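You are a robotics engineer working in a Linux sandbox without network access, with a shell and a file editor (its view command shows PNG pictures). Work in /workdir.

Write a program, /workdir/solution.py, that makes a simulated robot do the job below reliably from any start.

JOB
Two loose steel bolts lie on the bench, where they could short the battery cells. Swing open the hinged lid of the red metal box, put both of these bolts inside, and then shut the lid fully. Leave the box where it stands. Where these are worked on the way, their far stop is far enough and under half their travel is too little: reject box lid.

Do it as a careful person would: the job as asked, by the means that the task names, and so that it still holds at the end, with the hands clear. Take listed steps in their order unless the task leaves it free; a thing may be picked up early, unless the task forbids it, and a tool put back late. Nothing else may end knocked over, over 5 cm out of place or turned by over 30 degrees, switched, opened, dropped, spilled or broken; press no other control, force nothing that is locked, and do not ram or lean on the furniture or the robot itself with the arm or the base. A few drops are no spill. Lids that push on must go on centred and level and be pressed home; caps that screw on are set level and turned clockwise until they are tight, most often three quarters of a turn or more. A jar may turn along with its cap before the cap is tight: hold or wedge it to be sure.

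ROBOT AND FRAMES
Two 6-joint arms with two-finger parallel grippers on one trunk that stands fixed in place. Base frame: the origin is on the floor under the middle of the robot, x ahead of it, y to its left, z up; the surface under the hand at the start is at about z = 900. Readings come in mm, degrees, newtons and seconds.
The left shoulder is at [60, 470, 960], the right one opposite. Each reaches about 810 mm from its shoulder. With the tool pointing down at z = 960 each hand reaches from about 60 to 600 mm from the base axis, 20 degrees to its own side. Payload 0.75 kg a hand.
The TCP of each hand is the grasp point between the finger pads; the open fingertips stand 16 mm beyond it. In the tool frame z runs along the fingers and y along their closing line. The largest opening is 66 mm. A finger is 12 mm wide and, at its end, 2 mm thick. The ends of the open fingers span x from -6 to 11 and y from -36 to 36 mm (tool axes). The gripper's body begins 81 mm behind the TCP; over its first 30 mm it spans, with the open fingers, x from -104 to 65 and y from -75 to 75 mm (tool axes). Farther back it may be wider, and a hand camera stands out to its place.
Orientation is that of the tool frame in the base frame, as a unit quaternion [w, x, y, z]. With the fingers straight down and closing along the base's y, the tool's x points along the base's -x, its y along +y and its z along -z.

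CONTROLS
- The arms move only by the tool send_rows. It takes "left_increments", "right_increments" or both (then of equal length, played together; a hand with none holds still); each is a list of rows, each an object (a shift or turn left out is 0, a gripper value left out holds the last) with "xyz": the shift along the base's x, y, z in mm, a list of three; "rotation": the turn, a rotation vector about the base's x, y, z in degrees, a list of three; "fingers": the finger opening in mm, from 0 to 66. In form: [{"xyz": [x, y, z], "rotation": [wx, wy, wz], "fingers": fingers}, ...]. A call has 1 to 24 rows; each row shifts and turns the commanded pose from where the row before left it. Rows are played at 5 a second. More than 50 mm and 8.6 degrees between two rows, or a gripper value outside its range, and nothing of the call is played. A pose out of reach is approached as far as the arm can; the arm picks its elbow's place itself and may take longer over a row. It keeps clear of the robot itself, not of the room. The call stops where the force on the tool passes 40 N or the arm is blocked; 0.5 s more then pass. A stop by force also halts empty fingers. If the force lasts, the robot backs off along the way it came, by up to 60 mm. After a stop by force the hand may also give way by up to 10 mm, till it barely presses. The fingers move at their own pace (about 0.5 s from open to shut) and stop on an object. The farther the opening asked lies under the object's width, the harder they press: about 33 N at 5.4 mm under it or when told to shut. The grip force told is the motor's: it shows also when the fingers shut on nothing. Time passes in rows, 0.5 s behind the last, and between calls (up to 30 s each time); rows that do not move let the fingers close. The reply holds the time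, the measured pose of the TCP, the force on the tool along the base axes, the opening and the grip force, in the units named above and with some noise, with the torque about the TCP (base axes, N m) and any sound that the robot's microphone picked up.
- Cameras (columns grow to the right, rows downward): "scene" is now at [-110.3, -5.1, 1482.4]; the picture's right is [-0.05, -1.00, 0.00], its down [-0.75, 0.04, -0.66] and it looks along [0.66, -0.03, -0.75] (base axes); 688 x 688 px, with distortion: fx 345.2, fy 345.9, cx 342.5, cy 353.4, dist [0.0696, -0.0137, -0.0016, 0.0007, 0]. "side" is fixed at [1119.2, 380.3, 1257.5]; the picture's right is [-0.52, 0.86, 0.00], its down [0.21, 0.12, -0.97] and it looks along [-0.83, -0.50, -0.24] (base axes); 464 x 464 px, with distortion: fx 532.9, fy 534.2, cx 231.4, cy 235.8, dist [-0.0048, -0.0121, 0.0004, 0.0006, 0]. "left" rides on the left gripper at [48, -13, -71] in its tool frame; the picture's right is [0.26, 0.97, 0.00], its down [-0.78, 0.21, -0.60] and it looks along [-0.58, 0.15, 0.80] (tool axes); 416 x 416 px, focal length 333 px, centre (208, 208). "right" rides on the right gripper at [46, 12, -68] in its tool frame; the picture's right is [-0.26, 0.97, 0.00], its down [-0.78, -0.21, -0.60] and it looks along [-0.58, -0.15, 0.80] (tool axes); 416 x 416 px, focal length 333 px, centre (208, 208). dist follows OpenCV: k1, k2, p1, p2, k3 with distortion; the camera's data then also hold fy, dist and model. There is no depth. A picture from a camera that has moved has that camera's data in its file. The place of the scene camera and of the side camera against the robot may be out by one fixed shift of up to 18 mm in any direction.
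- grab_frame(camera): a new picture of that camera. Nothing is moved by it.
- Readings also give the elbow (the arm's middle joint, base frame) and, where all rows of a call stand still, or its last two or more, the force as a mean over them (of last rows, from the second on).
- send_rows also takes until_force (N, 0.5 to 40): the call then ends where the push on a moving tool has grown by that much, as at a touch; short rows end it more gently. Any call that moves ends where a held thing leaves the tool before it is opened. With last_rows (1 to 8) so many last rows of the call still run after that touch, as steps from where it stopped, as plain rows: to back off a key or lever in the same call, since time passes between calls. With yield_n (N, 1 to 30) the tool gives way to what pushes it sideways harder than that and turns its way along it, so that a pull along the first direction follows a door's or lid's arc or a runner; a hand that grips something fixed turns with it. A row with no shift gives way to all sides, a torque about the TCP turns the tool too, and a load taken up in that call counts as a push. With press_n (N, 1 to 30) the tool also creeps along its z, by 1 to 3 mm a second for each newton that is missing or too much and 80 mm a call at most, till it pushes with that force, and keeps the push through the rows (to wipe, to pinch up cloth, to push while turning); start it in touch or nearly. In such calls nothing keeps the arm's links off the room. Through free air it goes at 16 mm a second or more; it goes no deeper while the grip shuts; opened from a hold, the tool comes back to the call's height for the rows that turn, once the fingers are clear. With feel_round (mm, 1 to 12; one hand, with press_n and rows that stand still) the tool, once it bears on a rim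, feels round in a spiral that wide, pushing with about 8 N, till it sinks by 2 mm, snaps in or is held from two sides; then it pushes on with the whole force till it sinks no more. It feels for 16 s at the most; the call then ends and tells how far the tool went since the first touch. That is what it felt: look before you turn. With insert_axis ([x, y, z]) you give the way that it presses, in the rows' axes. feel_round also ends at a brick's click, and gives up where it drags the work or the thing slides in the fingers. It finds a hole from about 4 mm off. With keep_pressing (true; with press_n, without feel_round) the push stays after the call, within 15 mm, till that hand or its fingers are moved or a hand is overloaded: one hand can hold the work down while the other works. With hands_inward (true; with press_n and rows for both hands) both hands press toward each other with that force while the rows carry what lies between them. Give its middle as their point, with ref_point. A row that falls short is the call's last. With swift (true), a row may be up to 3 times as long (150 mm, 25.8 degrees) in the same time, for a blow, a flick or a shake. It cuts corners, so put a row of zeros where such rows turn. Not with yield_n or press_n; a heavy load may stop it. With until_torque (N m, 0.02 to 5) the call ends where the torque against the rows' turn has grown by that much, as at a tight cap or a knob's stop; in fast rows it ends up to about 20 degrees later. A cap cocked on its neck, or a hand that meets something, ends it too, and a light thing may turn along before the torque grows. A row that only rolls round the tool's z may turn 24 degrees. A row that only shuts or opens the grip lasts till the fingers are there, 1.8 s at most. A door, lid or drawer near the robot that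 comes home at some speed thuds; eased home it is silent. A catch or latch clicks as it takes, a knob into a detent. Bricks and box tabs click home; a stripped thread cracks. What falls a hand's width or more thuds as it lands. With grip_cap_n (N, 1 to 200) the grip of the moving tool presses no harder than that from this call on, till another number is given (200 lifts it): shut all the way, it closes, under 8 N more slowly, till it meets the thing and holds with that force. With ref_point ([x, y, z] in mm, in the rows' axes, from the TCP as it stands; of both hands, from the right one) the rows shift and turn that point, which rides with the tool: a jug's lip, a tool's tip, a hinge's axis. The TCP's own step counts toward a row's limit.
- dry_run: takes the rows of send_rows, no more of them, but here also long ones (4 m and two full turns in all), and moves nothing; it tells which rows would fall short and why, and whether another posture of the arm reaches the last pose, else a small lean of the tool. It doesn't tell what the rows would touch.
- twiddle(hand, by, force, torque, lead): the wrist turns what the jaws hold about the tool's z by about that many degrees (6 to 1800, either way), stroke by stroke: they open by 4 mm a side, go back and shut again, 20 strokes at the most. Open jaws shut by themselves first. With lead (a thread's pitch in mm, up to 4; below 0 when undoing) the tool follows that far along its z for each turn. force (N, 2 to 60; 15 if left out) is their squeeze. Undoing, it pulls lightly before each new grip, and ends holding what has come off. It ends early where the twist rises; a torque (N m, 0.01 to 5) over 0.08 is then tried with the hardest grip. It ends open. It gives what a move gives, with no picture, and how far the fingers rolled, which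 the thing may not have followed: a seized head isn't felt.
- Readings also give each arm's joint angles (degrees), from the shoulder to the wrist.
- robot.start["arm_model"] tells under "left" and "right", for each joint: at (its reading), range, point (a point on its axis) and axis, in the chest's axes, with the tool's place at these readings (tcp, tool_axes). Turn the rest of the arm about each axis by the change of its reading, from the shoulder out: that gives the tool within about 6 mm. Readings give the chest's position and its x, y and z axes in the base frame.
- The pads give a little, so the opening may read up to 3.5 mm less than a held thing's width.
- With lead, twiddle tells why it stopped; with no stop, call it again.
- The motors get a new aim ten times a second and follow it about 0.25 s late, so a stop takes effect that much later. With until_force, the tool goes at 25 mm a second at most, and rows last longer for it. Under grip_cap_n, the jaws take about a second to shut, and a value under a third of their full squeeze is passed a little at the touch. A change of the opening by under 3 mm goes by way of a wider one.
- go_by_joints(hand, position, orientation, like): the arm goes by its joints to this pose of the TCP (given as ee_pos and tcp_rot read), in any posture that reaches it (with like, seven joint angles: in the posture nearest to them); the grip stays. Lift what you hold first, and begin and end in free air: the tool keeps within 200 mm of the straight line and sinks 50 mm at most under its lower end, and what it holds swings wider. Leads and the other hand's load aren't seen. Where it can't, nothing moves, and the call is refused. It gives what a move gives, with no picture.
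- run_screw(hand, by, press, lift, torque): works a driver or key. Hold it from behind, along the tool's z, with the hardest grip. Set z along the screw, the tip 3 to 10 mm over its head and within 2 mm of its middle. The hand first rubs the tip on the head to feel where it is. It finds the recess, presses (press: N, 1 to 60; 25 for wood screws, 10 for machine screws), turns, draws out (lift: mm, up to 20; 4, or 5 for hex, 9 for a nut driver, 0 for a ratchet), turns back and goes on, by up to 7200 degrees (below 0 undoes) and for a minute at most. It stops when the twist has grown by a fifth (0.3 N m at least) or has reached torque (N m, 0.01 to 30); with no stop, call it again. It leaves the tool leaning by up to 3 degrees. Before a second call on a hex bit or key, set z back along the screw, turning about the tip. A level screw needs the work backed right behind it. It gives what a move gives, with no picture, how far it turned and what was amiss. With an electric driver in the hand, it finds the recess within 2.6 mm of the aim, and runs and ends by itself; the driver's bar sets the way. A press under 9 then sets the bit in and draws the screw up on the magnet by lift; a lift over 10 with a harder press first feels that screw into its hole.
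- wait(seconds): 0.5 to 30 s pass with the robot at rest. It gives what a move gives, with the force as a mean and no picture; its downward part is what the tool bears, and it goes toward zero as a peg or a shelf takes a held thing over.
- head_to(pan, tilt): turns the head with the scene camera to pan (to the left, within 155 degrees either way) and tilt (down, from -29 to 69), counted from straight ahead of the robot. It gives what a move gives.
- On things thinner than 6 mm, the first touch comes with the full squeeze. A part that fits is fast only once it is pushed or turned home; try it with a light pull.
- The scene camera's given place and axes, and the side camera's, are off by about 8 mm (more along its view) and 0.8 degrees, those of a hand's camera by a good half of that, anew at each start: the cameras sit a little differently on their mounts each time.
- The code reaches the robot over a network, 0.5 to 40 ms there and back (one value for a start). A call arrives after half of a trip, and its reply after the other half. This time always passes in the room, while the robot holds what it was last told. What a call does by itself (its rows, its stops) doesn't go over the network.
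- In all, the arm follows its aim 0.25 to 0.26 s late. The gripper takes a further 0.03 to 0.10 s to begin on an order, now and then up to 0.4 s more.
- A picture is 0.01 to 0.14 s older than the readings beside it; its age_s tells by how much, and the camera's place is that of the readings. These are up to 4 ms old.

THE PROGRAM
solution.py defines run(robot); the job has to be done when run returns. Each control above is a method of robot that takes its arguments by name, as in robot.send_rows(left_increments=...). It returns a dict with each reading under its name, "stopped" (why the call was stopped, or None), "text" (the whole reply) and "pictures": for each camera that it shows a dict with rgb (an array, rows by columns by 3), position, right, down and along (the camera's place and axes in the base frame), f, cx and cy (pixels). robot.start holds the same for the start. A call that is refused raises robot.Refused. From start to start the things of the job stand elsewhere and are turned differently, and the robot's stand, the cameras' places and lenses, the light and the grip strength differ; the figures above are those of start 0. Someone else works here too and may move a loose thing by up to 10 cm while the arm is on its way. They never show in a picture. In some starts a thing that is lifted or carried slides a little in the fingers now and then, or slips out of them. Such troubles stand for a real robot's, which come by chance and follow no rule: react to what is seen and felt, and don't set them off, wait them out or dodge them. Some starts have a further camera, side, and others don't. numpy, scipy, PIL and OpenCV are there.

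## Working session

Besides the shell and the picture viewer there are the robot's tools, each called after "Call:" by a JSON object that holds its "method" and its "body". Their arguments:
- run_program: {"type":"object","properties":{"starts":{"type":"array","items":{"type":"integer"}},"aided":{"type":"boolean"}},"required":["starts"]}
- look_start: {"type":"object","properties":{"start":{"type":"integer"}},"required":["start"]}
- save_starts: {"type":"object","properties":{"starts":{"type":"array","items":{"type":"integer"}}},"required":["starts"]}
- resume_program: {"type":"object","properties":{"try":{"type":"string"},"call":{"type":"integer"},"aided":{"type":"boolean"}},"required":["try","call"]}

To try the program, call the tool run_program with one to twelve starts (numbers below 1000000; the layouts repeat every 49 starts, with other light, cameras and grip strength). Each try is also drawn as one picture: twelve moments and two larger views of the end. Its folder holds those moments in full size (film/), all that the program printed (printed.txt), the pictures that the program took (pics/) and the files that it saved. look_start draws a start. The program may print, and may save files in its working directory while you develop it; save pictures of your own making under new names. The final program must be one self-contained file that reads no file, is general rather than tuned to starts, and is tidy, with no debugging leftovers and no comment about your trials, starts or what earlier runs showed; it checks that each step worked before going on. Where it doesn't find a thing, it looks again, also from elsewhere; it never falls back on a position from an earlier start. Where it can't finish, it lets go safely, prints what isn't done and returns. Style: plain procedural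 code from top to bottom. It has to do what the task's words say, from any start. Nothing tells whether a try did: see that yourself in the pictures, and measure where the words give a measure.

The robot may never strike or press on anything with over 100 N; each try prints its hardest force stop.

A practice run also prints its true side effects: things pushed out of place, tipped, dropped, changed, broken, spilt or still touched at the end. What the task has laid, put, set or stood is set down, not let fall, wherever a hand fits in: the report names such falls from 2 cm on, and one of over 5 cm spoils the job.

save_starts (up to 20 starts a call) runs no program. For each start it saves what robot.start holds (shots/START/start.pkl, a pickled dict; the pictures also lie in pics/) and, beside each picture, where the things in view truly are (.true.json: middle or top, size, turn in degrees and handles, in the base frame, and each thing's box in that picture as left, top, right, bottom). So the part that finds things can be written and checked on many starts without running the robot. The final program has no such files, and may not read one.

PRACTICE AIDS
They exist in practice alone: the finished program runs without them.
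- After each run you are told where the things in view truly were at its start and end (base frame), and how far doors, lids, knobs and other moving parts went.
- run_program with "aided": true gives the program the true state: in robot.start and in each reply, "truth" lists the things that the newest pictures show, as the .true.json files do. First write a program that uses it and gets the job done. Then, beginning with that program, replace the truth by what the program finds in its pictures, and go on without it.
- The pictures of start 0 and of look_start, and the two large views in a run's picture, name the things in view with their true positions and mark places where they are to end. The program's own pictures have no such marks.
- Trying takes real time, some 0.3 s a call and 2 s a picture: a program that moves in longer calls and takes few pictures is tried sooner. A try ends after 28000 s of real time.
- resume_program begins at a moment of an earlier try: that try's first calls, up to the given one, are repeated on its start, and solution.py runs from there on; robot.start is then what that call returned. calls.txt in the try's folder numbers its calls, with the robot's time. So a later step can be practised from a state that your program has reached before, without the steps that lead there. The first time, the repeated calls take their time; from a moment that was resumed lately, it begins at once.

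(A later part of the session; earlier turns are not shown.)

```bash
cd /workdir && cat src/p4.py && cat src/p5.py
```

```text
# ---------------------------------------------------------------- moving

# How far each joint trails its command while it moves.
DRAG = np.array([0.17, 1.13, 0.35, 0.22, 0.21, 0.19])
FAST, SLOW, GENTLE = 32.0, 10.0, 5.0
LIGHT, FULL = 12, 200


def sag(q):
    """How far the weight of the arm bends each joint."""
    upper, fore = np.sin(np.radians(q[1] + CRANK)), np.sin(np.radians(q[1] + q[2]))
    return np.array([0, 1.27 * upper + 2.69 * fore - 2.0, 1.38 * fore - 0.98, 0, 0.06, 0])


def joints(world, hand):
    return np.delete(world['reading'][hand + '_joint angles'], 2)


def opening(world, hand):
    return world['reading'][hand + '_width']


def holds(world, hand):
    return world[hand]['width'] == 0 and opening(world, hand) > 3


def anchor(world, hand, q):
    """Go to joint angles by an absolute order, so that the commanded pose is known."""
    target = q - sag(q)
    p, axes = forward(hand, target)
    quaternion = np.roll(Rotation.from_matrix(axes).as_quat(), 1)
    for _ in range(4):
        world['reading'] = world['robot'].go_by_joints(hand=hand, position=p.tolist(), orientation=quaternion.tolist(),
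                                                       like=np.insert(target, 2, 0).tolist())
        if not world['reading']['stopped']:
            break
    world[hand].update(command=(p, axes), aim=joints(world, hand), sense=np.zeros(6))


def play(world, hand, path, widths):
    """Send joint angles as rows, allowing for sag and drag. Gives the reason if the arm was stopped."""
    arm, rows = world[hand], []
    reached = path[0]
    for q, ahead, width in zip(path, np.vstack([path[1:], path[-1:]]), widths):
        arm['sense'] = np.where(abs(ahead - reached) > 0.12, np.sign(ahead - reached), arm['sense'])
        reached = np.where((ahead - reached) * arm['sense'] > 0, ahead, reached)
        p, axes = forward(hand, q - sag(q) + DRAG * arm['sense'] + arm['trim'])
        shift = p - arm['command'][0]
        spin = Rotation.from_matrix(axes @ arm['command'][1].T).as_rotvec(degrees=True)
        parts = int(max(norm(shift) / 49, norm(spin) / 8.5)) + 1
        if abs(width - arm['width']) > 3.2:
            arm['width'] = float(width)
        rows += [{'xyz': (shift / parts).tolist(), 'rotation': (spin / parts).tolist(), 'fingers': arm['width']}] * parts
        arm.update(command=(p, axes), aim=q)
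    for first in range(0, len(rows), 24):
        world['reading'] = world['robot'].send_rows(grip_cap_n=arm['squeeze'], **{hand + '_increments': rows[first:first + 24]})
        stopped = world['reading']['stopped'] or ('out of reach' in world['reading']['text'] and 'out of reach')
        if stopped:
            anchor(world, hand, joints(world, hand))
            return stopped
    return None


def move(world, hand, way, pace, widths=None):
    """Move through joint angles at a pace in mm a row. After a stop, try again more slowly."""
    arm = world[hand]
    way = np.vstack([arm['aim'], way])
    widths = np.r_[arm['width'], np.broadcast_to(arm['width'] if widths is None else widths, len(way) - 1)]
    stuck = 0
    while True:
        lengths = np.maximum(norm(np.diff(forward(hand, way)[0], axis=0)), 4.5 * abs(np.diff(way, axis=0)).max(1))
        marks = np.r_[0, np.cumsum(np.ceil(lengths / pace + 1e-6))]
        path = np.array([np.interp(np.arange(marks[-1] + 1), marks, column) for column in np.c_[way, widths].T]).T
        stopped = play(world, hand, path[:, :6], path[:, 6])
        if not stopped:
            return
        done = norm(path[:, :6] - arm['aim']).argmin()
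        stuck += 1 if done < 3 else 0.25
        if arm['width'] == 0 and not holds(world, hand):
            raise Trouble(f'the {hand} hand has lost its hold')
        if stuck > 2.5:
            raise Trouble(f'the {hand} arm was stopped: {stopped}')
        rest = path[min(done + 1, len(path) - 1):]
        way, widths, pace = np.vstack([arm['aim'], rest[:, :6]]), np.r_[arm['width'], rest[:, 6]], max(np.min(pace) / 2, 3)


def settle(world, hand):
    """Take up what is left between the aim and the readings."""
    arm = world[hand]
    for _ in range(3):
        aim, now = arm['aim'], joints(world, hand)
        if norm(forward(hand, aim)[0] - forward(hand, now)[0]) < 3:
            return
        arm['trim'] = np.clip(arm['trim'] + (aim - now) * np.where((aim - now) * arm['sense'] > 0, 0.8, 0.4), -0.6, 0.6)
        play(world, hand, np.array([now, aim, aim]), [arm['width']] * 3)


def ease_off(world, hand):
    """Aim at where the arm is, so that it no longer presses on what it touches."""
    world[hand].update(sense=np.zeros(6), trim=np.zeros(6))
    play(world, hand, np.array([joints(world, hand)] * 2), [world[hand]['width']] * 2)


def set_fingers(world, hand, width):
    move(world, hand, [world[hand]['aim']] * 4, SLOW, width)


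def travel(world, hand, goal, width=None, load=None):
    """Go to joint angles, raising the arm on the way as far as is needed to pass over things."""
    start = world[hand]['aim']
    wide = max(world[hand]['width'], width or 0)
    share = np.linspace(0, 1, 30)[:, None]
    gaps = lambda q: clearance(world, *tool_pose(world['state'], hand, q), wide, load=load)
    routes = []
    for first, last in itertools.product(range(0, 41, 5), repeat=2):
        a, b = start + LIFT * first, goal + LIFT * last
        path = np.vstack([start + (a - start) * share[::3], a + (b - a) * share, b + (goal - b) * share[2::3]])
        p = tool_pose(world['state'], hand, path)[0]
        gap = np.minimum(gaps(path), (p[:, 2] - BENCH) / 3)
        wanted = np.minimum(30, np.minimum(gap[0] + 0.7 * norm(path - start), gap[-1] + 0.7 * norm(path - goal)))
        routes.append((20 * np.max(wanted - gap) + first + last + 1e4 * (min(a[1], b[1]) < JOINT_LOW[1]), first, last))
    _, first, last = min(routes)
    world[hand]['trim'] = np.zeros(6)
    move(world, hand, [start + LIFT * first, goal + LIFT * last, goal], FAST, None if width is None else [world[hand]['width'], width, width])


def park(world, hands=SIDE):
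    for hand in hands:
        if norm(world[hand]['aim'] - HOME) > 8:
            travel(world, hand, HOME)


# ---------------------------------------------------------------- looking

SURE, LIKELY, FAINT = 0.5, 0.4, 0.25


def picture(world, name):
    pic = dict(world['robot'].grab_frame(camera=name)['pictures'][name], name=name)
    if name in SIDE:
        pic.update(joints=joints(world, name), mount=world['mount'][name])
    return pic


def the_box(world):
    return world['state'][PART['box']]


def lid_is_open(world):
    return the_box(world)[3] > OPEN / 2


def doubt_box(world, shift, yaw, lid=0.0):
    world['cov'][PART['box'], PART['box']] += np.array([shift, shift, yaw, lid]) ** 2


def refine(world, pic, red, mask, guesses=None):
    """Fit the box to a picture, from its known pose or from guesses, and keep the result if the fit is good."""
    outline = red_outline(pic, red, mask) if mask.sum() > 300 else []
    if len(outline) < 50:
        return False
    fits = [fit_outline(np.r_[world['state'][:-4], box], world['cov'], pic, outline) for box in guesses or [the_box(world)]]
    state, cov, quality = max(fits, key=lambda fit: fit[2])
    if quality < 0.6:
        return False
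    world.update(state=state, cov=cov)
    if not lid_is_open(world):
        # The shut box looks the same turned half round, but for its handle.
        here, opposite = (red_at_handle(pic, red, mask, camera_place(state, pic), the_box(world) + [0, 0, half, 0]) for half in (0, 180))
        world['facing'] += (opposite - here) * (1 if pic['name'] in SIDE else 0.3)
        state[PART['box'][2]] += 180 * (world['facing'] < 0)
        world['facing'] = abs(world['facing'])
    return True


def view(world, hand, target, distance, near, unlike=(), slant=25):
    """Take a picture of a point with a hand camera."""
    park(world, [other for other in SIDE if other != hand])
    q, cost = plan_view(world, hand, target, distance, near, unlike, slant)
    if cost > HOPELESS:
        raise Trouble(f'the {hand} camera cannot get a view of {np.round(target)}')
    travel(world, hand, q, 66)
    world['reading'] = world['robot'].wait(seconds=0.5)
    return picture(world, hand)


def view_box(world, hand, near, unlike=(), slant=25):
    """Refine the box pose with a hand camera, from another place if the first does not do. Gives the picture."""
    tried = list(unlike)
    for _ in range(3):
        target, distance = ([0, 10, 50], 290) if lid_is_open(world) else ([0, 0, 45], 260)
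        pic = view(world, hand, from_box(the_box(world), np.array(target)), distance, near, tried, slant)
        red, mask = redness(pic)
        if refine(world, pic, red, largest_patch(mask)):
            return pic
        tried.append(pic['joints'])
    raise Trouble(f'the {hand} camera does not find the box where it was')


def learn_arm(world, hand):
    """Find how the arm truly stands against its readings, from views of the box in unlike postures."""
    views = world[hand]['views']
    while len(views) < 4:
        views.append(view_box(world, hand, world[hand]['aim'] * [1, 1, 1, 0, 1, 0], views)['joints'])


def observe(world):
    """With the arms out of the way, find the box, its lid and the loose bolts in the scene picture."""
    park(world)
    pic = picture(world, 'scene')
    guesses, red, mask = guess_box(world['state'], pic)
    doubt_box(world, 3, 1)
    known, best = (overlap(mask, box_mask(pic, camera_place(world['state'], pic), box)) for box in (the_box(world), guesses[0]))
    if known < best - 0.08 or not refine(world, pic, red, mask):
        doubt_box(world, 40, 20)
        if not refine(world, pic, red, mask, guesses):
            raise Trouble('the red patch does not look like the box')
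    found, world['room'] = bench_view(world['state'], pic, WORK_AREA)
    world.setdefault('bench', bench_top(world['room']))
    world['hints'] = believed(world, found, FAINT)
    place = camera_place(world['state'], pic)
    cover = cv2.dilate(box_cover(pic, place, the_box(world)), np.ones((15, 15)))
    behind = [bolt for bolt in world['bolts'] if sample(cover, project(pic, place, on_bench(bolt)[None]))[0]]
    world['bolts'] = [bolt for bolt in world['hints'] if bolt[3] > SURE and is_new(bolt, world['no bolts'])]
    world['bolts'] += [bolt for bolt in behind if is_new(bolt, world['bolts'])]
    world['bolts'] = sorted(world['bolts'], key=lambda bolt: -bolt[3])[:BOLTS]


def check_box(world):
    """Make sure that no red shows beside where the box was last seen."""
    pic = picture(world, 'scene')
    gap = cv2.distanceTransform(1 - box_mask(pic, camera_place(world['state'], pic), the_box(world)), cv2.DIST_L2, 3)
    if np.count_nonzero(red_patch(world['state'], pic)[1] & (gap > 5) & (gap < 60)) > 100:
        raise Trouble('the box has moved')


def believed(world, found, least):
    """The bolt shapes that score enough, best first. Those at the edge of the bench count less."""
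    inward = [cv2.pointPolygonTest(world['bench'], bolt[:2].tolist(), True) for bolt in found]
    found = [bolt - [0, 0, 0, np.interp(depth, [-20, 5], [0.3, 0])] for bolt, depth in zip(found, inward)]
    return sorted((bolt for bolt in found if bolt[3] > least), key=lambda bolt: -bolt[3])


def on_bench(bolt):
    return np.r_[bolt[:2], BENCH + BOLT_HEIGHT]


def is_new(bolt, known):
    return all(norm(bolt[:2] - other[:2]) > 20 for other in known)


def look_at_bolt(world, hand, bolt, near):
    """Where exactly a bolt lies, seen from close by."""
    tried = []
    for _ in range(2):
        pic = view(world, hand, on_bench(bolt), 190, near, tried)
        found = believed(world, bench_view(world['state'], pic, [bolt[:2] - 110, bolt[:2] + 110])[0], LIKELY)
        found = [seen for seen in found if norm(seen[:2] - bolt[:2]) < 35]
        if found:
            world['bolts'] = without(world['bolts'], bolt) + found[:1]
            return found[0]
        tried.append(pic['joints'])
    rule_out(world, bolt)
    raise Trouble('no bolt lies where one was seen')


def rule_out(world, bolt):
    world['bolts'] = without(world['bolts'], bolt)
    world['no bolts'].append(bolt)


def look_inside(world, hand):
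    """Count the bolts in the open box, from more than one place if some are missing."""
    tried, world['inside'] = [], []
    expected = min(max(world['laid in'], BOLTS - len(world['bolts'])), world['lifted'], BOLTS)
    while not tried or (len(world['inside']) < expected and len(tried) < 3):
        pic = view_box(world, hand, world[hand]['aim'], tried, slant=8)
        tried.append(pic['joints'])
        found = [bolt for bolt in box_view(world['state'], pic) if bolt[3] > LIKELY][:min(world['lifted'], BOLTS)]
        world['inside'] = max(world['inside'], found, key=len)


def hunt(world, everywhere):
    """Look for a bolt with the hand cameras: round the box, and then at faint marks and all over the bench."""
    spots = [the_box(world)[:2] + 140 * rot(Z, bearing)[:2, 0] for bearing in (0, 60, -60, 120, -120)]
    if everywhere:
        spots += [hint[:2] for hint in world['hints']] + list(itertools.product((360, 580), (300, 100, -100, -300)))
    for spot in map(on_bench, spots):
        cost, hand = min((plan_view(world, hand, spot, 280, world[hand]['aim'])[1], hand) for hand in SIDE)
        if cost < HOPELESS:
            pic = view(world, hand, spot, 280, world[hand]['aim'])
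            world['bolts'] = believed(world, bench_view(world['state'], pic, [spot[:2] - 170, spot[:2] + 170])[0], SURE)[:1]
            if world['bolts']:
                return


# ---------------------------------------------------------------- handling

def swing_lid(world, goal):
    """Lead the lid all the way to its open stop, or down onto the box."""
    plan = min((plan_lid(world, hand, fork) for hand in SIDE for fork in (False, True)), key=lambda p: p['cost'])
    hand, fork, order = plan['hand'], plan['fork'], 1 if goal else -1
    if plan['cost'] > BARELY:
        raise Trouble('the lid is out of reach')

    def course():
        p, axes, widths = lid_poses(the_box(world), plan['u'], fork)
        return [part[::order] for part in (lid_ends(world, hand, p, axes, fork), joints_for(world['state'], hand, p, axes), widths * fork)]

    view_box(world, hand, course()[0][0][0])
    ends, arc, widths = course()
    reach_in(world, hand, ends[0], widths[0] if fork else FREE_WIDTH)
    if not fork and not grip(world, hand, LIGHT):
        raise Trouble('the fingers missed the handle')
    doubt_box(world, 12, 6)
    try:
        move(world, hand, arc[1:], GENTLE, widths[1:])
    except Trouble:
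        if fork or holds(world, hand):
            done = norm(arc - world[hand]['aim']).argmin()
            move(world, hand, arc[done::-1], GENTLE, widths[done::-1])
        else:
            world[hand]['escape'] = way_in(world, hand, *tool_pose(world['state'], hand, world[hand]['aim']), 50, 30)
        raise
    world['state'][PART['box'][3]] = goal
    world[hand]['escape'] = ends[1]
    withdraw(world, hand)


def reach_in(world, hand, way, width=None, load=None):
    travel(world, hand, way[0], width, load)
    check_box(world)
    settle(world, hand)
    world[hand]['escape'] = way
    move(world, hand, way[1:3], SLOW)
    settle(world, hand)
    move(world, hand, way[3:], GENTLE)
    settle(world, hand)


def withdraw(world, hand):
    """Open the fingers and leave by the way that the hand came in."""
    way = world[hand].pop('escape', None)
    world[hand].pop('taken', None)
    world[hand]['squeeze'] = FULL
    if world[hand]['width'] < FREE_WIDTH - 4:
        set_fingers(world, hand, FREE_WIDTH)
    if way is not None:
        move(world, hand, way[norm(way - world[hand]['aim']).argmin()::-1], SLOW)


def grip(world, hand, squeeze):
    """Shut the fingers and tell whether they hold something."""
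    world[hand]['squeeze'] = squeeze
    for _ in range(3):
        if not play(world, hand, np.array([world[hand]['aim']] * 6), [0] * 6):
            break
    return holds(world, hand)


def take_bolt(world, pick, bolt):
    hand = pick['hand']
    seen = look_at_bolt(world, hand, bolt, pick['way'][0])
    flip = pick['flip'] * np.sign(np.cos(np.radians(seen[2] - bolt[2])))
    pick = plan_pick(world, hand, seen, np.clip(pick['tilt'] + np.array([-6, 6]), -52, 52), [flip, flip])
    if pick['cost'] > HOPELESS:
        pick = plan_pick(world, hand, seen)
    if pick['cost'] > HOPELESS:
        raise Trouble('a bolt is out of reach')
    way = pick['way']
    travel(world, hand, way[0], pick['width'])
    world[hand]['escape'] = way
    move(world, hand, way[1:4], SLOW)
    settle(world, hand)
    move(world, hand, way[4:] - 0.5 * LIFT, GENTLE)
    ease_off(world, hand)
    share = np.linspace(0.25, 1, 4)
    move(world, hand, world[hand]['aim'] + np.outer(share, pick['shut'] - way[-1]), SLOW,
         pick['width'] + share * (SHANK + 8 - pick['width']))
    if not grip(world, hand, FULL):
        raise Trouble('the fingers missed the bolt')
    if world['reading'][hand + '_grasp_force'] < 12:
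        raise Trouble('the grip on the bolt is too weak')
    world['bolts'] = without(world['bolts'], seen)
    world['lifted'] += 1
    world[hand]['taken'] = pick
    move(world, hand, world[hand].pop('escape')[-2::-1], SLOW)
    if not holds(world, hand):
        raise Trouble('the bolt slipped out')
    return pick


def let_go(world, hand, way):
    reach_in(world, hand, way, load=world[hand]['taken']['load'])
    if not holds(world, hand):
        raise Trouble('the bolt slipped out')
    withdraw(world, hand)


def rate_arms(world):
    """How well each arm can bring a bolt into the box where it now stands."""
    if norm(the_box(world)[:3] - world['rated']) < 15:
        return
    costs = {}
    for hand, tilt in itertools.product(SIDE, (-30, 30)):
        axes = leaning(0, 0, tilt)
        line = np.outer([-25, -12, 0, 12, 25], X) + on_bench([0, 0]) - pinch_position(np.zeros(2), axes, SHANK)
        costs[hand] = min(costs.get(hand, np.inf), plan_stow(world, hand, np.c_[line @ axes, [7] * 5])['cost'])
    world['stowers'] = {hand: cost for hand, cost in sorted(costs.items(), key=lambda item: item[1]) if cost < HOPELESS}
    if not world['stowers']:
        raise Trouble('the inside of the box is out of reach')
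    world['rated'] = the_box(world)[:3]


def best_pick(world, bolt):
    """The best way to take a bolt so that the same hand can lay it in the box."""
    best = {'total': HOPELESS}
    others = dict(world, bolts=without(world['bolts'], bolt))
    for tilts in [(-52, 52), (-52, -35), (-35, -18), (18, 35), (35, 52)]:
        for hand in world['stowers']:
            pick = plan_pick(world, hand, bolt, tilts)
            if pick['cost'] + world['stowers'][hand] < best['total'] - 3:
                pick['total'] = pick['cost'] + plan_stow(others, hand, pick['load'], False)['cost']
                best = min(best, pick, key=lambda p: p['total'])
    return best


def easiest_pick(world, bolt, angle=None):
    return min((plan_pick(world, hand, bolt, angle=angle) for hand in SIDE), key=lambda p: p['cost'])


def shift_bolt(world, pick):
    """Lay the held bolt where the arm that serves the box takes it easily."""
    place = plan_set_down(world, pick, next(iter(world['stowers'])))
    if place['cost'] > HOPELESS:
        raise Trouble('there is no free place on the bench')
    let_go(world, pick['hand'], place['way'])
    world['bolts'].append(place['bolt'])
    world['shifted'].append(place['bolt'])


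def stow_one(world):
    """Bring one bolt into the box, or a step nearer to it."""
    pick, bolt = min(((best_pick(world, bolt), bolt) for bolt in world['bolts']), key=lambda pair: pair[0]['total'])
    awkward = pick['total'] > min(world['stowers'].values()) + 14 and is_new(bolt, world['shifted'])
    if awkward or pick['total'] >= HOPELESS:
        pick = easiest_pick(world, bolt)
        if pick['cost'] < HOPELESS:
            shift_bolt(world, take_bolt(world, pick, bolt))
        elif easiest_pick(world, bolt, 0)['cost'] < HOPELESS:
            shut_lid(world)
        else:
            rule_out(world, bolt)
            raise Trouble('a bolt is out of reach')
        return
    pick = take_bolt(world, pick, bolt)
    stow = plan_stow(world, pick['hand'], pick['load'])
    if stow['cost'] > HOPELESS:
        shift_bolt(world, pick)
        return
    let_go(world, pick['hand'], stow['way'])
    world['laid in'] += 1
    doubt_box(world, 6, 3)


def recover(world):
    """Get both hands clear, and lay a bolt that is still held back on the bench."""
    for hand in SIDE:
        if not holds(world, hand) or 'taken' not in world[hand]:
            withdraw(world, hand)
        elif 'escape' in world[hand]:
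            move(world, hand, world[hand].pop('escape')[:1], SLOW)
    park(world)
    for hand in SIDE:
        if 'taken' in world[hand]:
            observe(world)
            shift_bolt(world, world[hand]['taken'])


# ---------------------------------------------------------------- the job

def survey(world):
    for pan, tilt in [(0, 48), (20, 40), (-20, 40), (0, 62)]:
        world['robot'].head_to(pan=pan, tilt=tilt)
        if attempt(world, observe):
            break
    else:
        raise Trouble('the box is not to be seen')
    for hand in sorted(SIDE, key=lambda hand: norm(the_box(world)[:2] - shoulder(hand)[:2])):
        learn_arm(world, hand)


def open_lid(world):
    observe(world)
    rate_arms(world)
    if lid_is_open(world):
        return
    for bolt in list(world['bolts']):
        pick = easiest_pick(world, bolt)
        if pick['cost'] < HOPELESS and easiest_pick(world, bolt, OPEN)['cost'] > pick['cost'] + 20:
            shift_bolt(world, take_bolt(world, pick, bolt))
    swing_lid(world, OPEN)
    observe(world)
    if not lid_is_open(world):
        raise Trouble('the lid did not stay open')


def stow_bolts(world):
    for _ in range(4 * BOLTS):
        open_lid(world)
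        look_inside(world, next(iter(world['stowers'])))
        scores = sorted(bolt[3] for bolt in world['inside'] + world['bolts'])[-BOLTS:]
        world['bolts'] = [bolt for bolt in world['bolts'] if bolt[3] in scores]
        if not world['bolts'] and len(world['inside']) < BOLTS:
            hunt(world, everywhere=world['laid in'] < BOLTS)
        if world['bolts']:
            stow_one(world)
        elif len(world['inside']) == BOLTS or (world['inside'] and world['laid in'] >= BOLTS):
            return
        else:
            world['no bolts'] = []
            raise Trouble('a bolt is neither on the bench nor in the box')
    raise Trouble('the bolts do not get into the box')


def shut_lid(world):
    observe(world)
    if lid_is_open(world):
        swing_lid(world, 0)
        observe(world)
    doubt_box(world, 1, 1, 3)
    hand = next(iter(world['stowers']))
    view_box(world, hand, world[hand]['aim'], slant=60)
    park(world)
    if the_box(world)[3] > 4:
        raise Trouble('the lid is not shut')


def wake(robot):
    world = {'robot': robot, 'reading': robot.start, 'state': np.zeros(len(SPREAD)), 'cov': np.diag(SPREAD ** 2),
             'mount': {}, 'facing': 0.0, 'rated': np.zeros(3),
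             'bolts': [], 'inside': [], 'no bolts': [], 'shifted': [], 'lifted': 0, 'laid in': 0}
    for hand in SIDE:
        world[hand] = {'width': 66.0, 'squeeze': FULL, 'trim': np.zeros(6), 'views': []}
        axes = forward(hand, joints(world, hand))[1]
        world['mount'][hand] = find_mount(hand, robot.start['pictures'][hand], axes, opening(world, hand))
    for hand in SIDE:
        anchor(world, hand, HOME)
    return world


def attempt(world, action):
    try:
        action(world)
        return True
    except (Trouble, world['robot'].Refused) as trouble:
        print(f'Trouble: {trouble}.')
        return False


def run(robot):
    world = wake(robot)
    steps = [(survey, 3, 'finding the box'), (open_lid, 5, 'opening the lid'),
             (stow_bolts, 10, 'putting both bolts into the box'), (shut_lid, 4, 'shutting the lid')]
    for number, (step, tries, _) in enumerate(steps):
        for _ in range(tries):
            if attempt(world, step):
                break
            attempt(world, recover)
        else:
            print('Not done: ' + ', '.join(words for _, _, words in steps[number:]) + '.')
            return
    print('Both bolts are in the box and the lid is shut.')
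```

```bash
cd /workdir && cat dev/v_fork.py; echo ------; cat dev/lid.sh; echo ------; cat dev/t_plan.py; echo -----; cat dev/par.sh; echo ----; cat dev/wrap.py; ls; ls runs 2>/dev/null | tail -30; nproc
```

```text
exec(open('final.py').read())
import sys
from mont import mont
def draw(p,axes,w,ang,S=1.7):
    im=np.full((290,290,3),255,np.uint8); T=lambda P: np.int32(np.c_[(P[:,1]+(100 if ang<60 else 50))*S,290-(P[:,2]-BENCH-(15 if ang<60 else 45))*S]*8)
    box=np.zeros(4)
    cv2.polylines(im,[T(from_box(box,np.array([[0,-50,60],[0,-50,0],[0,50,0],[0,50,60.]])))],False,(0,0,200),2,shift=3)
    cv2.fillConvexPoly(im,cv2.convexHull(T(from_lid(box,SLAB_POINTS,ang))),(0,0,255),shift=3)
    cv2.circle(im,T(from_lid(box,BAR[None],ang))[0].tolist(),int(5*S*8),(90,90,90),-1,shift=3)
    for s in (-1,1):
        F=FINGER_POINTS[np.sign(FINGER_POINTS[:,1])==s]+[0,s*w/2,0]
        cv2.polylines(im,[cv2.convexHull(T(F@axes.T+p))],True,(200,0,0),1,shift=3)
    cv2.putText(im,f'{ang:.0f}',(5,15),0,0.5,(0,0,0),1)
    return im
if __name__=='__main__':
    ims=[]
    for u in eval(sys.argv[1]):
        p,a,w=lid_poses(np.zeros(4),np.array(u,float),True)
        ims+=[draw(p[i],a[i],w[i],LID_ANGLES[i]) for i in (1,2,3,4,5,6,7,8,9,11)]
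    cv2.imwrite('my/fork.png',mont(ims,5))
------
for r in "$@"; do echo == $r; awk '/^plan_lid/{ if ($4<100) print; on=1 } on && /^  [0-9]+ t/{print} /^fit scene/{on=0}' runs/$r/detail.txt | sed -E 's/\[ +/[/g; s/  +/ /g; s/ t[0-9.]+ / /; s/olt\[[^]]*\]-?[0-9t]+//g; s/, /,/g; s/F\[[^]]*\] //' | awk '/^plan/{print;next} {k=$(NF-1) $NF; if(k!=last && last!=""){if(prev!=pp)print prev; print; pp=$0} last=k; prev=$0}' | cut -c1-140; done
------
exec(''.join(open(f).read() for f in ['final.py','dev/layouts.py']))
import time,sys
np.set_printoptions(suppress=True,linewidth=220,formatter={'float':lambda x:f'{x:.0f}'})
for s in range(int(sys.argv[1]),49,2):
    box,bolts=layout(s); st=np.zeros(34); st[30:]=box; W=dict(state=st,bolts=[np.r_[b,1] for b in bolts],inside=[]); t=time.time()
    P=[plan_lid(W,h,f) for h in SIDE for f in (False,True)]; b=min(P,key=lambda p:p['cost'])
    q=joints_for(st,b['hand'],*lid_poses(box,b['u'],b['fork'])[:2])
    if b['cost']>4: print(s,box[:3],np.array([p['cost'] for p in P]),b['hand'][0],'FORK' if b['fork'] else 'grip',b['u'][:5],'elbow',int(q[:,2].min()),'pitch',int(q[:,4].min()))
-----
export OMP_NUM_THREADS=1 OPENBLAS_NUM_THREADS=1; python3 $1 0 > /tmp/a0 & python3 $1 1 > /tmp/a1; wait; sort -n -s /tmp/a0 /tmp/a1
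----

# ================= development wrapper
import pickle, time, traceback
np.set_printoptions(suppress=True, linewidth=220, formatter={'float': lambda x: f'{x:.1f}'})
LOG = []; PICS = []; W = {}; TRUTH = {}; NOTES = []; DETAIL = open('detail.txt', 'w')
def dbg(*a): print(*a, file=DETAIL, flush=True)
def note(*a): NOTES.append(' '.join(map(str, a))); dbg('!!', *a)
def tstr():
    return ' '.join(f"{t['name'][-3:]}{[int(c) for c in t['centre']]}{t.get('now', t.get('yaw')):.0f}" + (f"t{t['tilt']}" if t.get('tilt') else '') if t['name'] != 'reject box lid' else f"lid{t['now']:.0f}"
                    for t in TRUTH.get('now', []) if t['name'] in ('bolt', 'reject box', 'reject box lid'))
class Spy:
    def __init__(self, robot): self.r = robot; self.start = robot.start; self.Refused = robot.Refused; self.n = 0
    def __getattr__(self, name):
        def call(**kw):
            r = getattr(self.r, name)(**kw); self.n += 1
            if r.get('truth'): TRUTH['now'] = r['truth']
            if r.get('stopped'): note('STOP', self.n, r['stopped'][11:60]); dbg(r['text'])
            for k in r:
                if 'sound' in k and r[k]: note('sound', self.n, r[k])
            return r
        return call
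def patch(name, after):
    inner = globals()[name]
    def outer(*a, **k):
        t = time.process_time(); out = inner(*a, **k); after(out, time.process_time() - t, *a, **k); return out
    globals()[name] = outer
def a_play(out, dt, world, hand, path, widths):
    q = joints(world, hand); r = world['reading']; p = tool_pose(world['state'], hand, q)[0]
    LOG.append(dict(h=hand, q=q, aim=path[-1], start=path[0], sense=world[hand]['sense'].copy(), trim=world[hand]['trim'].copy(), stop=out, path=np.array(path), force=r[hand + '_wrist_force']))
    dbg(f"  {world['robot'].n} t{r['time']} {hand[0]} n{len(path)} p{p.round().astype(int)} err{forward(hand, q)[0] - forward(hand, path[-1])[0]} q{q.round().astype(int)} F{np.round(r[hand + '_wrist_force']).astype(int)} w{r[hand + '_width']} g{r[hand + '_grasp_force']}", tstr())
def a_picture(pic, dt, world, name):
    PICS.append(dict(pic=pic, state=world['state'].copy(), cov=world['cov'].copy(), truth=TRUTH.get('now'), n=world['robot'].n, stowed=world['laid in'],
                     by=[f.name for f in traceback.extract_stack() if f.name not in ('outer', 'a_picture')][-4:]))
def a_fit(out, dt, state, cov, pic, outline):
    if out[2] > PICS[-1].get('q', 0): PICS[-1].update(after=out[0].copy(), q=out[2])
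    dbg('fit', pic['name'], f'q{out[2]:.2f}', 'box', out[0][30:], 'err', out[0][PART[pic['name']]], tstr())
    if out[2] < 0.6 and PICS[-1]['n'] > 4: note('badfit', PICS[-1]['n'], pic['name'], round(out[2], 2))
patch('play', a_play); patch('picture', a_picture); patch('fit_outline', a_fit)
patch('wake', lambda out, dt, robot: W.update(w=out))
patch('bench_view', lambda out, dt, state, pic, *a: dbg('bolts', pic['name'], [(round(float(b[3]), 2), b[:3].round().astype(int).tolist()) for b in out[0][:4]], tstr()))
for _n in ('plan_lid', 'plan_pick', 'plan_stow'):
    patch(_n, lambda out, dt, world, hand, *a, _n=_n, **k: dbg(_n, hand, out.get('fork', ''), f"{out['cost']:.1f}", out['u'], f'{dt:.1f}s'))
patch('plan_set_down', lambda out, dt, *a: dbg('set_down', f"{out['cost']:.1f}", out['bolt']))
_run = run
def run(robot):
    try: _run(Spy(robot))
    except Exception: print(traceback.format_exc()[-500:])
    pickle.dump((LOG, PICS), open('log.pkl', 'wb'))
    print('NOTES', '; '.join(NOTES)[:600], f'cpu {time.process_time():.0f}')
patch('box_view', lambda out, dt, state, pic: dbg('inside', pic['name'], [(round(float(b[3]), 2), b[:3].round().astype(int).tolist()) for b in out], tstr()))

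def _moved(world, pic):
    gap = cv2.distanceTransform(1 - box_mask(pic, camera_place(world['state'], pic), the_box(world)), cv2.DIST_L2, 3)
    m = red_patch(world['state'], pic)[1]
    return np.count_nonzero(m & (gap > 5) & (gap < 60)), m.sum()
patch('check_box', lambda out, dt, world: dbg('stray', _moved(world, PICS[-1]['pic'])))
patch('red_at_handle', lambda out, dt, *a: dbg('handle', round(float(out), 2)))
_print = print
def print(*a, **k):
    _print(*a, **k)
    if not k: _print('!! PRINT', *a, file=DETAIL, flush=True)
__pycache__
build.sh
dev
final.py
ls_truth.py
mont.py
my
pics
runs
shots
solution.py
src
start0
006_start24
006_start42
007_start2
007_start35
007_start47
007_start48
008_start1
008_start30
009_start3
009_start34
009_start44
009_start45
009_start7
009_start9
010_start16
010_start3
010_start41
010_start44
010_start45
010_start7
011_start0
011_start10
011_start11
011_start14
011_start15
011_start17
011_start22
011_start44
011_start5
011_start7
2
```

```bash
cd /workdir && cat src/p2.py src/p2b.py
```

```text
# ---------------------------------------------------------------- seeing

BODY_POINTS = np.array([[sx * (70 + 5 * np.cos(a)), sy * (45 + 5 * np.sin(a)), z] for sx in (-1, 1) for sy in (-1, 1)
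                        for a in np.radians([0, 45, 90]) for z in BODY[:, 2]])
SLAB_POINTS = np.array(list(itertools.product(*SLAB.T)))
BAR_POINTS = BAR + np.outer(np.linspace(-32, 32, 17), X)
STEEL_POINTS = np.vstack([BAR_POINTS, np.outer(np.linspace(-60, 60, 31), X)]
                         + [BAR + x * X - np.outer(np.linspace(0, 24, 7), Z) for x in (-35, 35)])


def sample(image, uv):
    return map_coordinates(image, [uv[..., 1], uv[..., 0]], order=1, mode='nearest')


def given_axes(pic):
    u, _, v = np.linalg.svd(np.array([pic['right'], pic['down'], pic['along']], float).T)
    return u @ v


def project(pic, place, points):
    local = (points - place[0]) @ place[1]
    depth = np.maximum(local[..., 2], 1.0)
    x, y = local[..., 0] / depth, local[..., 1] / depth
    if 'dist' in pic:
        k1, k2, p1, p2, k3 = pic['dist']
        r = np.minimum(x * x + y * y, 3)
        gain = 1 + k1 * r + k2 * r ** 2 + k3 * r ** 3
        x, y = x * gain + 2 * p1 * x * y + p2 * (r + 2 * x * x), y * gain + p1 * (r + 2 * y * y) + 2 * p2 * x * y
    return np.stack([pic['f'] * x + pic['cx'], pic.get('fy', pic['f']) * y + pic['cy']], -1)


def camera_place(state, pic):
    """True position and axes of the camera that took a picture."""
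    errors = state[PART[pic['name']]]
    if pic['name'] == 'scene':
        return pic['position'] + errors[:3], turn(errors[3:]) @ given_axes(pic)
    p, axes = tool_pose(state, pic['name'], pic['joints'])
    axes = axes @ turn(errors[9:])
    return p + axes @ pic['mount'][0], axes @ pic['mount'][1]


def find_mount(hand, pic, tool_axes, width):
    """Place of a hand camera in the tool frame, from the outline of the dark fingertips."""
    outline = np.array([[[x, s * (width / 2 + y), z] for x, y, z in
                         [(12.6, 10.5, -4), (7.9, 0.3, 16), (-2.1, 0, 16), (-8.8, 1.7, -4)]][::s] for s in (-1, 1)])
    axes = tool_axes.T @ given_axes(pic)
    position = np.array([48.1, -12.8 * SIDE[hand], -70.8])
    light = cv2.GaussianBlur(pic['rgb'].max(2).astype(np.float32), (0, 0), 0.8)
    for span, step, gap in [(15, 1.5, 4), (3, 0.5, 1.5), (0.5, 0.125, 1.2)]:
        tries = position + np.array(list(itertools.product(np.arange(-span, span + 0.01, step), repeat=3)))
        uv = project(pic, (tries[:, None, None], axes), outline)
        edges = np.diff(uv, axis=2)
        normals = (edges[..., ::-1] * [1, -1] / norm(edges)[..., None])[:, :, :, None] * gap
        points = uv[:, :, :-1, None] + edges[:, :, :, None] * np.linspace(0.1, 0.9, 6)[:, None]
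        outer, inner = sample(light, points - normals), sample(light, points + normals)
        contrast = (outer - inner) / (outer + inner + 20) if gap > 2 else outer - inner
        position = tries[contrast.mean((1, 2, 3)).argmax()]
    return position, axes


def redness(pic):
    """How red each pixel is, and the mask of the clearly red ones and of those that glare makes pink."""
    rgb = cv2.GaussianBlur(pic['rgb'].astype(np.float32), (0, 0), 0.7)
    red = rgb[..., 0] - rgb[..., 1:].max(2)
    tint = rgb / np.median(rgb[rgb[..., 2] >= np.percentile(rgb[..., 2], 75)], 0)
    pink = (tint[..., 0] > 1) & (tint[..., 0] - tint[..., 1:].max(2) > 0.1 + 2 * abs(tint[..., 1] - tint[..., 2]))
    mask = (red > 18) & (red > 0.2 * rgb[..., 0]) & (rgb[..., 0] > 55) & (rgb[..., 1] - rgb[..., 2] < 0.5 * red)
    return red, cv2.morphologyEx(np.uint8(mask | pink), cv2.MORPH_OPEN, np.ones((3, 3)))


def largest_patch(mask):
    count, labels, stats, _ = cv2.connectedComponentsWithStats(cv2.dilate(mask, np.ones((9, 9))))
    return mask * (labels == 1 + stats[1:, 4].argmax()) if count > 1 else mask


def red_outline(pic, red, mask):
    """Points where the red of the mask meets something light, to a fraction of a pixel."""
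    contours = cv2.findContours(mask, cv2.RETR_EXTERNAL, cv2.CHAIN_APPROX_NONE)[0]
    points = np.vstack([c[:, 0] for c in contours]).astype(float)
    slope = np.gradient(cv2.GaussianBlur(mask.astype(np.float32), (0, 0), 2))
    normals = -np.stack([sample(s, points) for s in slope[::-1]], -1)
    normals /= norm(normals)[:, None] + 1e-9
    steps = np.arange(-4, 4.1, 0.5)
    lines = points[:, None] + normals[:, None] * steps[:, None]
    weight = np.maximum(-np.diff(sample(red, lines)), 0) ** 3
    offset = weight @ (steps[1:] - 0.25) / (weight.sum(1) + 1e-9)
    light = pic['rgb'][..., 1].astype(np.float32)
    good = (lines.min((1, 2)) > 0) & (lines.max((1, 2)) < len(mask) - 1)
    good &= sample(light, lines[:, -1]) > 0.45 * np.percentile(light, 85)
    return (points + normals * offset[:, None])[good]


def hull_distance(corners, points):
    hull = corners[cv2.convexHull(corners.astype(np.float32), returnPoints=False)[:, 0]]
    edges = np.roll(hull, -1, 0) - hull
    normals = edges[:, ::-1] * [1, -1] / (norm(edges)[:, None] + 1e-9)
    return (points @ normals.T - (hull * normals).sum(1)).max(1)


def box_corners(pic, place, box):
    """The corners of body and lid in a picture."""
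    return [project(pic, place, part) for part in (from_box(box, BODY_POINTS), from_lid(box, SLAB_POINTS, box[3]))]


def box_mask(pic, place, box):
    mask = np.zeros(pic['rgb'].shape[:2], np.uint8)
    for corners in box_corners(pic, place, box):
        cv2.fillConvexPoly(mask, cv2.convexHull(np.clip(corners * 8, -1e5, 1e5).astype(np.int32)), 1, shift=3)
    return mask


def fit_outline(state, cov, pic, outline):
    """Refine box and camera errors together, so that the box model fits its outline in a picture."""
    index = np.r_[PART[pic['name']], PART['box']]
    root = np.linalg.cholesky(cov[np.ix_(index, index)])
    basis = cov[:, index] @ np.linalg.inv(root).T
    n = len(index)

    def model(z):
        now = state + basis @ z[:n]
        position, axes = camera_place(now, pic)
        return (position + 0.8 * z[n:n + 3], turn(0.2 * z[n + 3:n + 6]) @ axes), now[PART['box']]

    def misfit(z, points):
        blur = 0.7 + 0.3 * z[-1]
        return np.minimum(*[hull_distance(corners, points) for corners in box_corners(pic, *model(z))]) + blur

    def residuals(z, points, scale):
        d = misfit(z, points) / scale
        return np.r_[np.sign(d) * np.sqrt(np.log1p(d * d)) * (0.7 + scale / 8), z]

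    z = np.zeros(n + 7)
    outermost = hull_distance(outline, outline) > -2.5
    for scale in (25, 5, 1.5, 0.8):
        place, box = model(z)
        steel = from_lid(box, STEEL_POINTS, box[3])
        gap = norm(outline[:, None] - project(pic, place, steel)) - 5 * pic['f'] / norm(steel - place[0])
        points = outline[((gap.min(1) > 2) | (scale > 2)) & (outermost | (scale < 1))]
        points = points[::len(points) // 150 + 1]
        fit = least_squares(residuals, z, args=(points, scale), max_nfev=25, ftol=1e-4)
        z = fit.x
    left = np.linalg.inv(fit.jac.T @ fit.jac)[:n, :n]
    return state + basis @ z[:n], cov - basis @ (np.eye(n) - left) @ basis.T, np.mean(abs(misfit(z, points)) < 1.2)


def overlap(a, b):
    return np.count_nonzero(a & b) / max(np.count_nonzero(a | b), 1)


def red_at_handle(pic, red, mask, place, box):
    """How red the picture is where this box pose has its steel handle."""
    share = np.clip(cv2.erode(red, np.ones((3, 3))) / np.median(red[mask > 0]), 0, 1)
    return np.mean(sample(np.pad(share[1:-1, 1:-1], 1), project(pic, place, from_lid(box, BAR_POINTS, box[3]))))


def box_cover(pic, place, box):
    """The part of a picture that box and handle hide or blur."""
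    handle = np.int32(np.clip(project(pic, place, from_lid(box, STEEL_POINTS, box[3])), -1e4, 1e4))
    return cv2.dilate(cv2.fillConvexPoly(box_mask(pic, place, box), cv2.convexHull(handle), 1), np.ones((3, 3)))


def red_patch(state, pic):
    """How red each pixel is, and the mask of the largest red patch over the bench."""
    red, mask = redness(pic)
    uv = project(pic, camera_place(state, pic), np.vstack([bench_grid(WORK_AREA, 20.0, z) for z in (0, 130)]).reshape(-1, 3))
    return red, largest_patch(mask * cv2.fillConvexPoly(0 * mask, cv2.convexHull(uv.astype(np.int32)), 1))


def guess_box(state, pic):
    """The few rough box poses that best match the red patch, turned as the box was last seen, and that patch."""
    place = camera_place(state, pic)
    red, mask = red_patch(state, pic)
    if mask.sum() < 300:
        raise Trouble('no red box in sight')
    grid = bench_grid(WORK_AREA + [[-100], [200]], 4.0, 40).reshape(-1, 3)
    uv = project(pic, place, grid)
    under = lambda pixel: grid[norm(uv - pixel).argmin(), :2]
    middle, guesses = under(np.argwhere(mask).mean(0)[::-1]), []
    for yaw, angle in [(yaw, 0) for yaw in range(-90, 90, 10)] + [(yaw, OPEN) for yaw in range(-180, 180, 10)]:
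        box = np.r_[middle, state[PART['box']][2] + yaw, angle]
        moments = cv2.moments(box_mask(pic, place, box))
        box[:2] += middle - under(np.array([moments['m10'], moments['m01']]) / max(moments['m00'], 1))
        guesses.append(box)
    return sorted(guesses, key=lambda box: -overlap(mask, box_mask(pic, place, box)))[:4], red, mask


def bench_grid(area, step, height):
    x, y = np.meshgrid(np.arange(area[0][0], area[1][0], step), np.arange(area[0][1], area[1][1], step))
    return np.stack([x, y, 0 * x + BENCH + height], -1)


def top_view(state, pic, grid):
    """A picture redrawn from above, and the mask of what it covers."""
    uv = project(pic, camera_place(state, pic), grid).astype(np.float32)
    seen = (uv.min(2) > 1) & (uv.max(2) < len(pic['rgb']) - 2)
    return cv2.remap(pic['rgb'], uv, None, cv2.INTER_LINEAR, borderMode=cv2.BORDER_REPLICATE), seen


def disc(diameter):
    return cv2.getStructuringElement(cv2.MORPH_ELLIPSE, (int(diameter / CELL) | 1,) * 2)


HALF_RING = [(-36, -16, 18, 24), (-10, 10, 18, 24), (16, 36, 18, 24), (38, 46, 9, 15), (38, 46, -3, 3), (38, 46, -15, -9)]


def bar_means(image, cells, yaws, patches):
    """Means of a top view over patches (along, along, across, across) of bars laid at these cells and yaws."""
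    padded = np.pad(cv2.blur(np.float32(image), (3, 3)), 40, mode='edge')
    means = []
    for a0, a1, c0, c1 in patches:
        points = np.array(list(itertools.product(np.arange(a0, a1 + 1, 4.0), np.arange(c0, c1 + 1, 3.0), [0])))
        at = np.rint(points @ np.swapaxes(rot(Z, yaws), 1, 2) / CELL).astype(int) + 40
        means.append(padded[cells[:, :1, None] + at[..., 1], cells[:, 1:, None] + at[..., 0]].mean(-1))
    return np.array(means)


def bolt_shapes(odd, around, grid):
    """Bars of a bolt's size that are `odd` and have little `around` them, best first."""
    yaws, found, odd = np.arange(0, 180, 6.0), [], odd.copy()
    for _ in range(BOLTS + 2):
        cells = 2 * np.argwhere(cv2.blur(odd, (5, 5))[::2, ::2] > 0.35)
        if not len(cells):
            break
        thirds = bar_means(odd, cells, yaws, [(-26, -10, -3, 3), (-8, 8, -3, 3), (10, 26, -3, 3)])
        beside = np.array([bar_means(around, cells, yaws + half, HALF_RING) for half in (0, 180)])
        score = (thirds.min(0) + thirds.mean(0) - 0.7 * beside.max((0, 1)) - beside.mean((0, 1)) - beside.min(0).max(0)) / 2
        cell, yaw = np.unravel_index(score.argmax(), score.shape)
        centre, yaw = grid[tuple(cells[cell])], yaws[yaw]
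        along, across, _ = np.moveaxis((grid - centre) @ rot(Z, yaw), -1, 0)
        weight = odd * (abs(along) < 36) * (abs(across) < 12)
        ears = [weight[(abs(along - end) < 6) & (abs(across) > 6)].sum() for end in (24, -24)]
        found.append(np.r_[centre[:2], yaw + 180 * (ears[1] > ears[0]), score.max()])
        odd[(abs(along) < 31) & (abs(across) < 8)] = 0
    return found


def bench_view(state, pic, area):
    """Bolt shapes on an area of the bench, and how far each cell of it is from anything but bare bench."""
    grid, place = bench_grid(area, CELL, BOLT_HEIGHT - 2), camera_place(state, pic)
    rgb, seen = top_view(state, pic, grid)
    seen &= sample(box_cover(pic, place, state[PART['box']]), project(pic, place, grid)) == 0
    grey = rgb.astype(np.float32).mean(2)
    if seen.mean() < 0.05:
        return [], 0 * grey
    usual = np.median(rgb[seen & (grey >= np.median(grey[seen]))], 0)
    shade = cv2.blur(rgb, (3, 3)) / usual
    foreign = ~seen | (shade.mean(2) < 0.5) | (np.ptp(shade, axis=2) > 0.22)
    bulky = cv2.dilate(cv2.morphologyEx(np.uint8(foreign), cv2.MORPH_OPEN, disc(20)), disc(25))
    valid = cv2.dilate(bulky & foreign, disc(9)) == 0
    smooth = lambda image: cv2.GaussianBlur(np.float32(image), (0, 0), 10 / CELL)
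    filled = np.where(valid, grey, (smooth(grey * valid) + 1e-3 * usual.mean()) / (smooth(valid) + 1e-3))
    ground = cv2.medianBlur(np.uint8(filled), int(45 / CELL) | 1) + np.float32(1)
    odd = cv2.morphologyEx(np.clip((abs(grey / ground - 1) - 0.03) / 0.12, 0, 1), cv2.MORPH_CLOSE, disc(7)) * valid
    clutter = ~valid & (cv2.erode(np.uint8(seen), disc(20)) > 0)
    bare = np.pad(np.uint8(valid & (cv2.blur(odd, (5, 5)) < 0.6) & (shade.mean(2) > 0.72)), 1)
    return bolt_shapes(odd, odd + 0.6 * clutter, grid), cv2.distanceTransform(bare, cv2.DIST_L2, 3)[1:-1, 1:-1] * CELL


def bench_top(room):
    """Outline of the bench, 30 mm in from its edge: the hull of its large bare parts."""
    labels = cv2.connectedComponents(np.uint8(room > 30))[1]
    sizes = np.bincount(labels[labels > 0], minlength=1)
    cells = np.argwhere(sizes[labels] >= sizes.max() / 8)[:, ::-1]
    return cv2.convexHull(np.float32(cells * CELL + WORK_AREA[0]))


def box_view(state, pic):
    """Bolt shapes on the floor of the open box: bright steel on red, seen through the opening."""
    box, eye = state[PART['box']], camera_place(state, pic)[0]
    grid = bench_grid([box[:2] - 100, box[:2] + 100], CELL, BOLT_HEIGHT + 4)
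    rgb, seen = top_view(state, pic, grid)
    at_rim = grid + (eye - grid) * (BENCH + BODY[1, 2] - grid[0, 0, 2]) / (eye[2] - grid[0, 0, 2])
    for points in (grid, at_rim):
        seen &= (abs((points - from_box(box, 0 * Z)) @ rot(Z, box[2]))[..., :2] < BODY[1, :2] - 3).all(2)
    shine = cv2.morphologyEx(cv2.blur(rgb[..., 1] * seen, (2, 2)), cv2.MORPH_TOPHAT, disc(28))
    odd = np.float32(np.clip((shine / np.percentile(pic['rgb'][..., 1], 80) - 0.12) / 0.15, 0, 1))
    return bolt_shapes(odd, 0.2 * odd, grid)
```

```bash
cd /workdir && bash dev/lid.sh 011_start15 011_start10 011_start22 | cut -c1-170; cat runs/011_start15/printed.txt | head -20
```

```text
== 011_start15
plan_lid left True 10.4 [46.7 35.0 34.0 -19.2 -16.2 -0.9 -1.3] 0.6s
 50 l n7 p[478 75 965] err[-0.5 -0.6 0.5] q[55 24 89 -58 37 2] w52.1 g0.0 lid-0  box[550,84,930]-79 
 53 l n65 p[620 108 1047] err[0.2 0.8 5.3] q[33 36 52 4 45 -61] w47.7 g0.1 lid78  box[573,86,930]-83 
 54 l n8 p[602 124 1077] err[1.3 1.1 3.9] q[32 29 58 6 45 -63] w47.6 g0.3 lid72  box[573,86,930]-83 
 55 l n18 p[299 468 1166] err[-3.7 0.9 1.4] q[0 -20 91 0 109 0] w47.6 g0.2 lid-0  box[573,86,930]-84 
plan_lid left True 11.3 [45.7 48.4 43.5 -18.0 -16.3 -0.6 -3.8] 0.7s
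 66 l n7 p[500 83 965] err[-1.2 -0.6 0.3] q[51 25 87 -52 33 -8] w54.5 g0.0 lid-0  box[573,86,930]-84 
 69 l n62 p[641 104 1035] err[-2.2 -0.1 4.2] q[33 38 54 4 36 -70] w65.9 g0.2 lid74  box[589,85,930]-86 
 70 l n8 p[622 120 1062] err[-0.2 -1.2 2.8] q[32 31 61 5 35 -71] w65.9 g0.0 lid66  box[589,86,930]-86 
 71 l n19 p[304 468 1163] err[0.8 0.2 -1.6] q[0 -19 91 0 109 0] w65.9 g0.0 lid-0  box[589,86,930]-86 
plan_lid left True 12.2 [44.9 47.5 45.5 -20.3 -13.8 0.6 -1.9] 0.6s
 85 l n3 p[516 93 961] err[-0.4 0.9 -2.3] q[47 25 88 -45 28 162] w55.3 g0.2 lid-0  box[589,86,930]-86 
 88 l n60 p[660 109 1027] err[-2.2 3.3 0.3] q[31 42 49 8 37 103] w66.2 g0.1 lid94  box[597,86,930]-88 
 89 l n8 p[640 124 1057] err[-0.3 1.4 1.3] q[30 34 58 10 35 101] w66.2 g0.0 lid105  box[597,86,930]-88 
plan_lid left True 13.4 [44.4 55.0 46.0 -18.0 -18.1 0.2 -4.6] 0.7s
 166 l n6 p[669 107 1028] err[-0.6 0.6 1.5] q[29 44 46 15 38 95] w66.2 g0.1 lid105  box[597,86,930]-88 
 169 l n65 p[531 98 990] err[8.1 1.6 26.5] q[45 24 85 -41 29 156] w50.1 g0.0 lid23  box[569,86,930]-86 
 170 l n10 p[500 106 1023] err[0.4 -1.8 -1.0] q[47 16 90 -40 31 156] w52.4 g0.1 lid-0  box[554,87,930]-88 
== 011_start10
plan_lid right True 9.6 [45.6 45.3 30.9 -19.0 -13.0 -0.4 -0.8] 0.6s
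 48 r n7 p[564 -231 964] err[-1.1 1.1 -0.4] q[15 22 92 53 39 -1] w52.2 g0.1 lid-0  box[577,-158,930]-7 
 51 r n64 p[576 -86 1049] err[-2.2 0.6 3.3] q[38 32 57 -4 48 58] w44.4 g0.1 lid102  box[580,-147,930]-9 
 52 r n8 p[557 -99 1080] err[-1.5 0.4 1.5] q[38 26 62 -5 49 59] w44.4 g0.0 lid105  box[580,-147,930]-9 
plan_lid right True 9.9 [45.8 38.4 36.4 -19.2 -9.9 -1.0 -2.8] 0.5s
 232 r n5 p[584 -74 1039] err[-0.5 -0.1 -0.5] q[37 35 54 1 47 58] w54.9 g0.0 lid105  box[580,-147,930]-9 
 235 r n59 p[564 -207 989] err[0.4 9.6 24.1] q[18 20 91 52 37 4] w49.5 g0.0 lid22  box[574,-166,930]-8 
 236 r n10 p[548 -238 1022] err[1.2 -0.9 -2.0] q[15 13 94 50 40 4] w52.3 g0.0 lid-0  box[569,-181,930]-9 
== 011_start22
plan_lid left False 15.1 [-17.4 -39.9 -62.0 -54.5 -1.2 -0.6 2.1] 1.3s
plan_lid right True 10.9 [44.8 42.1 44.9 4.0 -12.1 -0.7 -1.0] 0.5s
 53 r n3 p[477 -154 967] err[1.1 1.2 2.3] q[31 12 104 36 26 47] w54.0 g0.1 lid-0  box[527,-103,930]-45 
 56 r n60 p[576 -50 1037] err[0.8 1.2 6.5] q[39 36 52 -4 48 89] w65.8 g0.0 lid96  box[534,-96,930]-45 
 57 r n8 p[556 -64 1070] err[1.4 1.0 7.2] q[40 29 58 -5 47 90] w65.8 g0.0 lid105  box[534,-96,930]-45 
plan_lid left False 15.7 [-5.2 -43.1 -60.5 -55.5 -0.5 -1.0 2.8] 1.4s
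plan_lid right True 11.5 [44.4 46.4 46.0 -2.4 2.1 1.0 0.0] 0.6s
 173 r n5 p[579 -40 1029] err[-1.0 0.3 -0.5] q[37 39 48 9 50 -103] w64.2 g0.1 lid105  box[534,-96,930]-45 
 176 r n57 p[478 -141 965] err[1.0 0.4 -0.1] q[35 13 103 13 22 -109] w49.9 g0.1 lid-0  box[536,-94,930]-45 
Trouble: the lid did not stay open.
Trouble: the lid did not stay open.
Both bolts are in the box and the lid is shut.
NOTES  cpu 122
```

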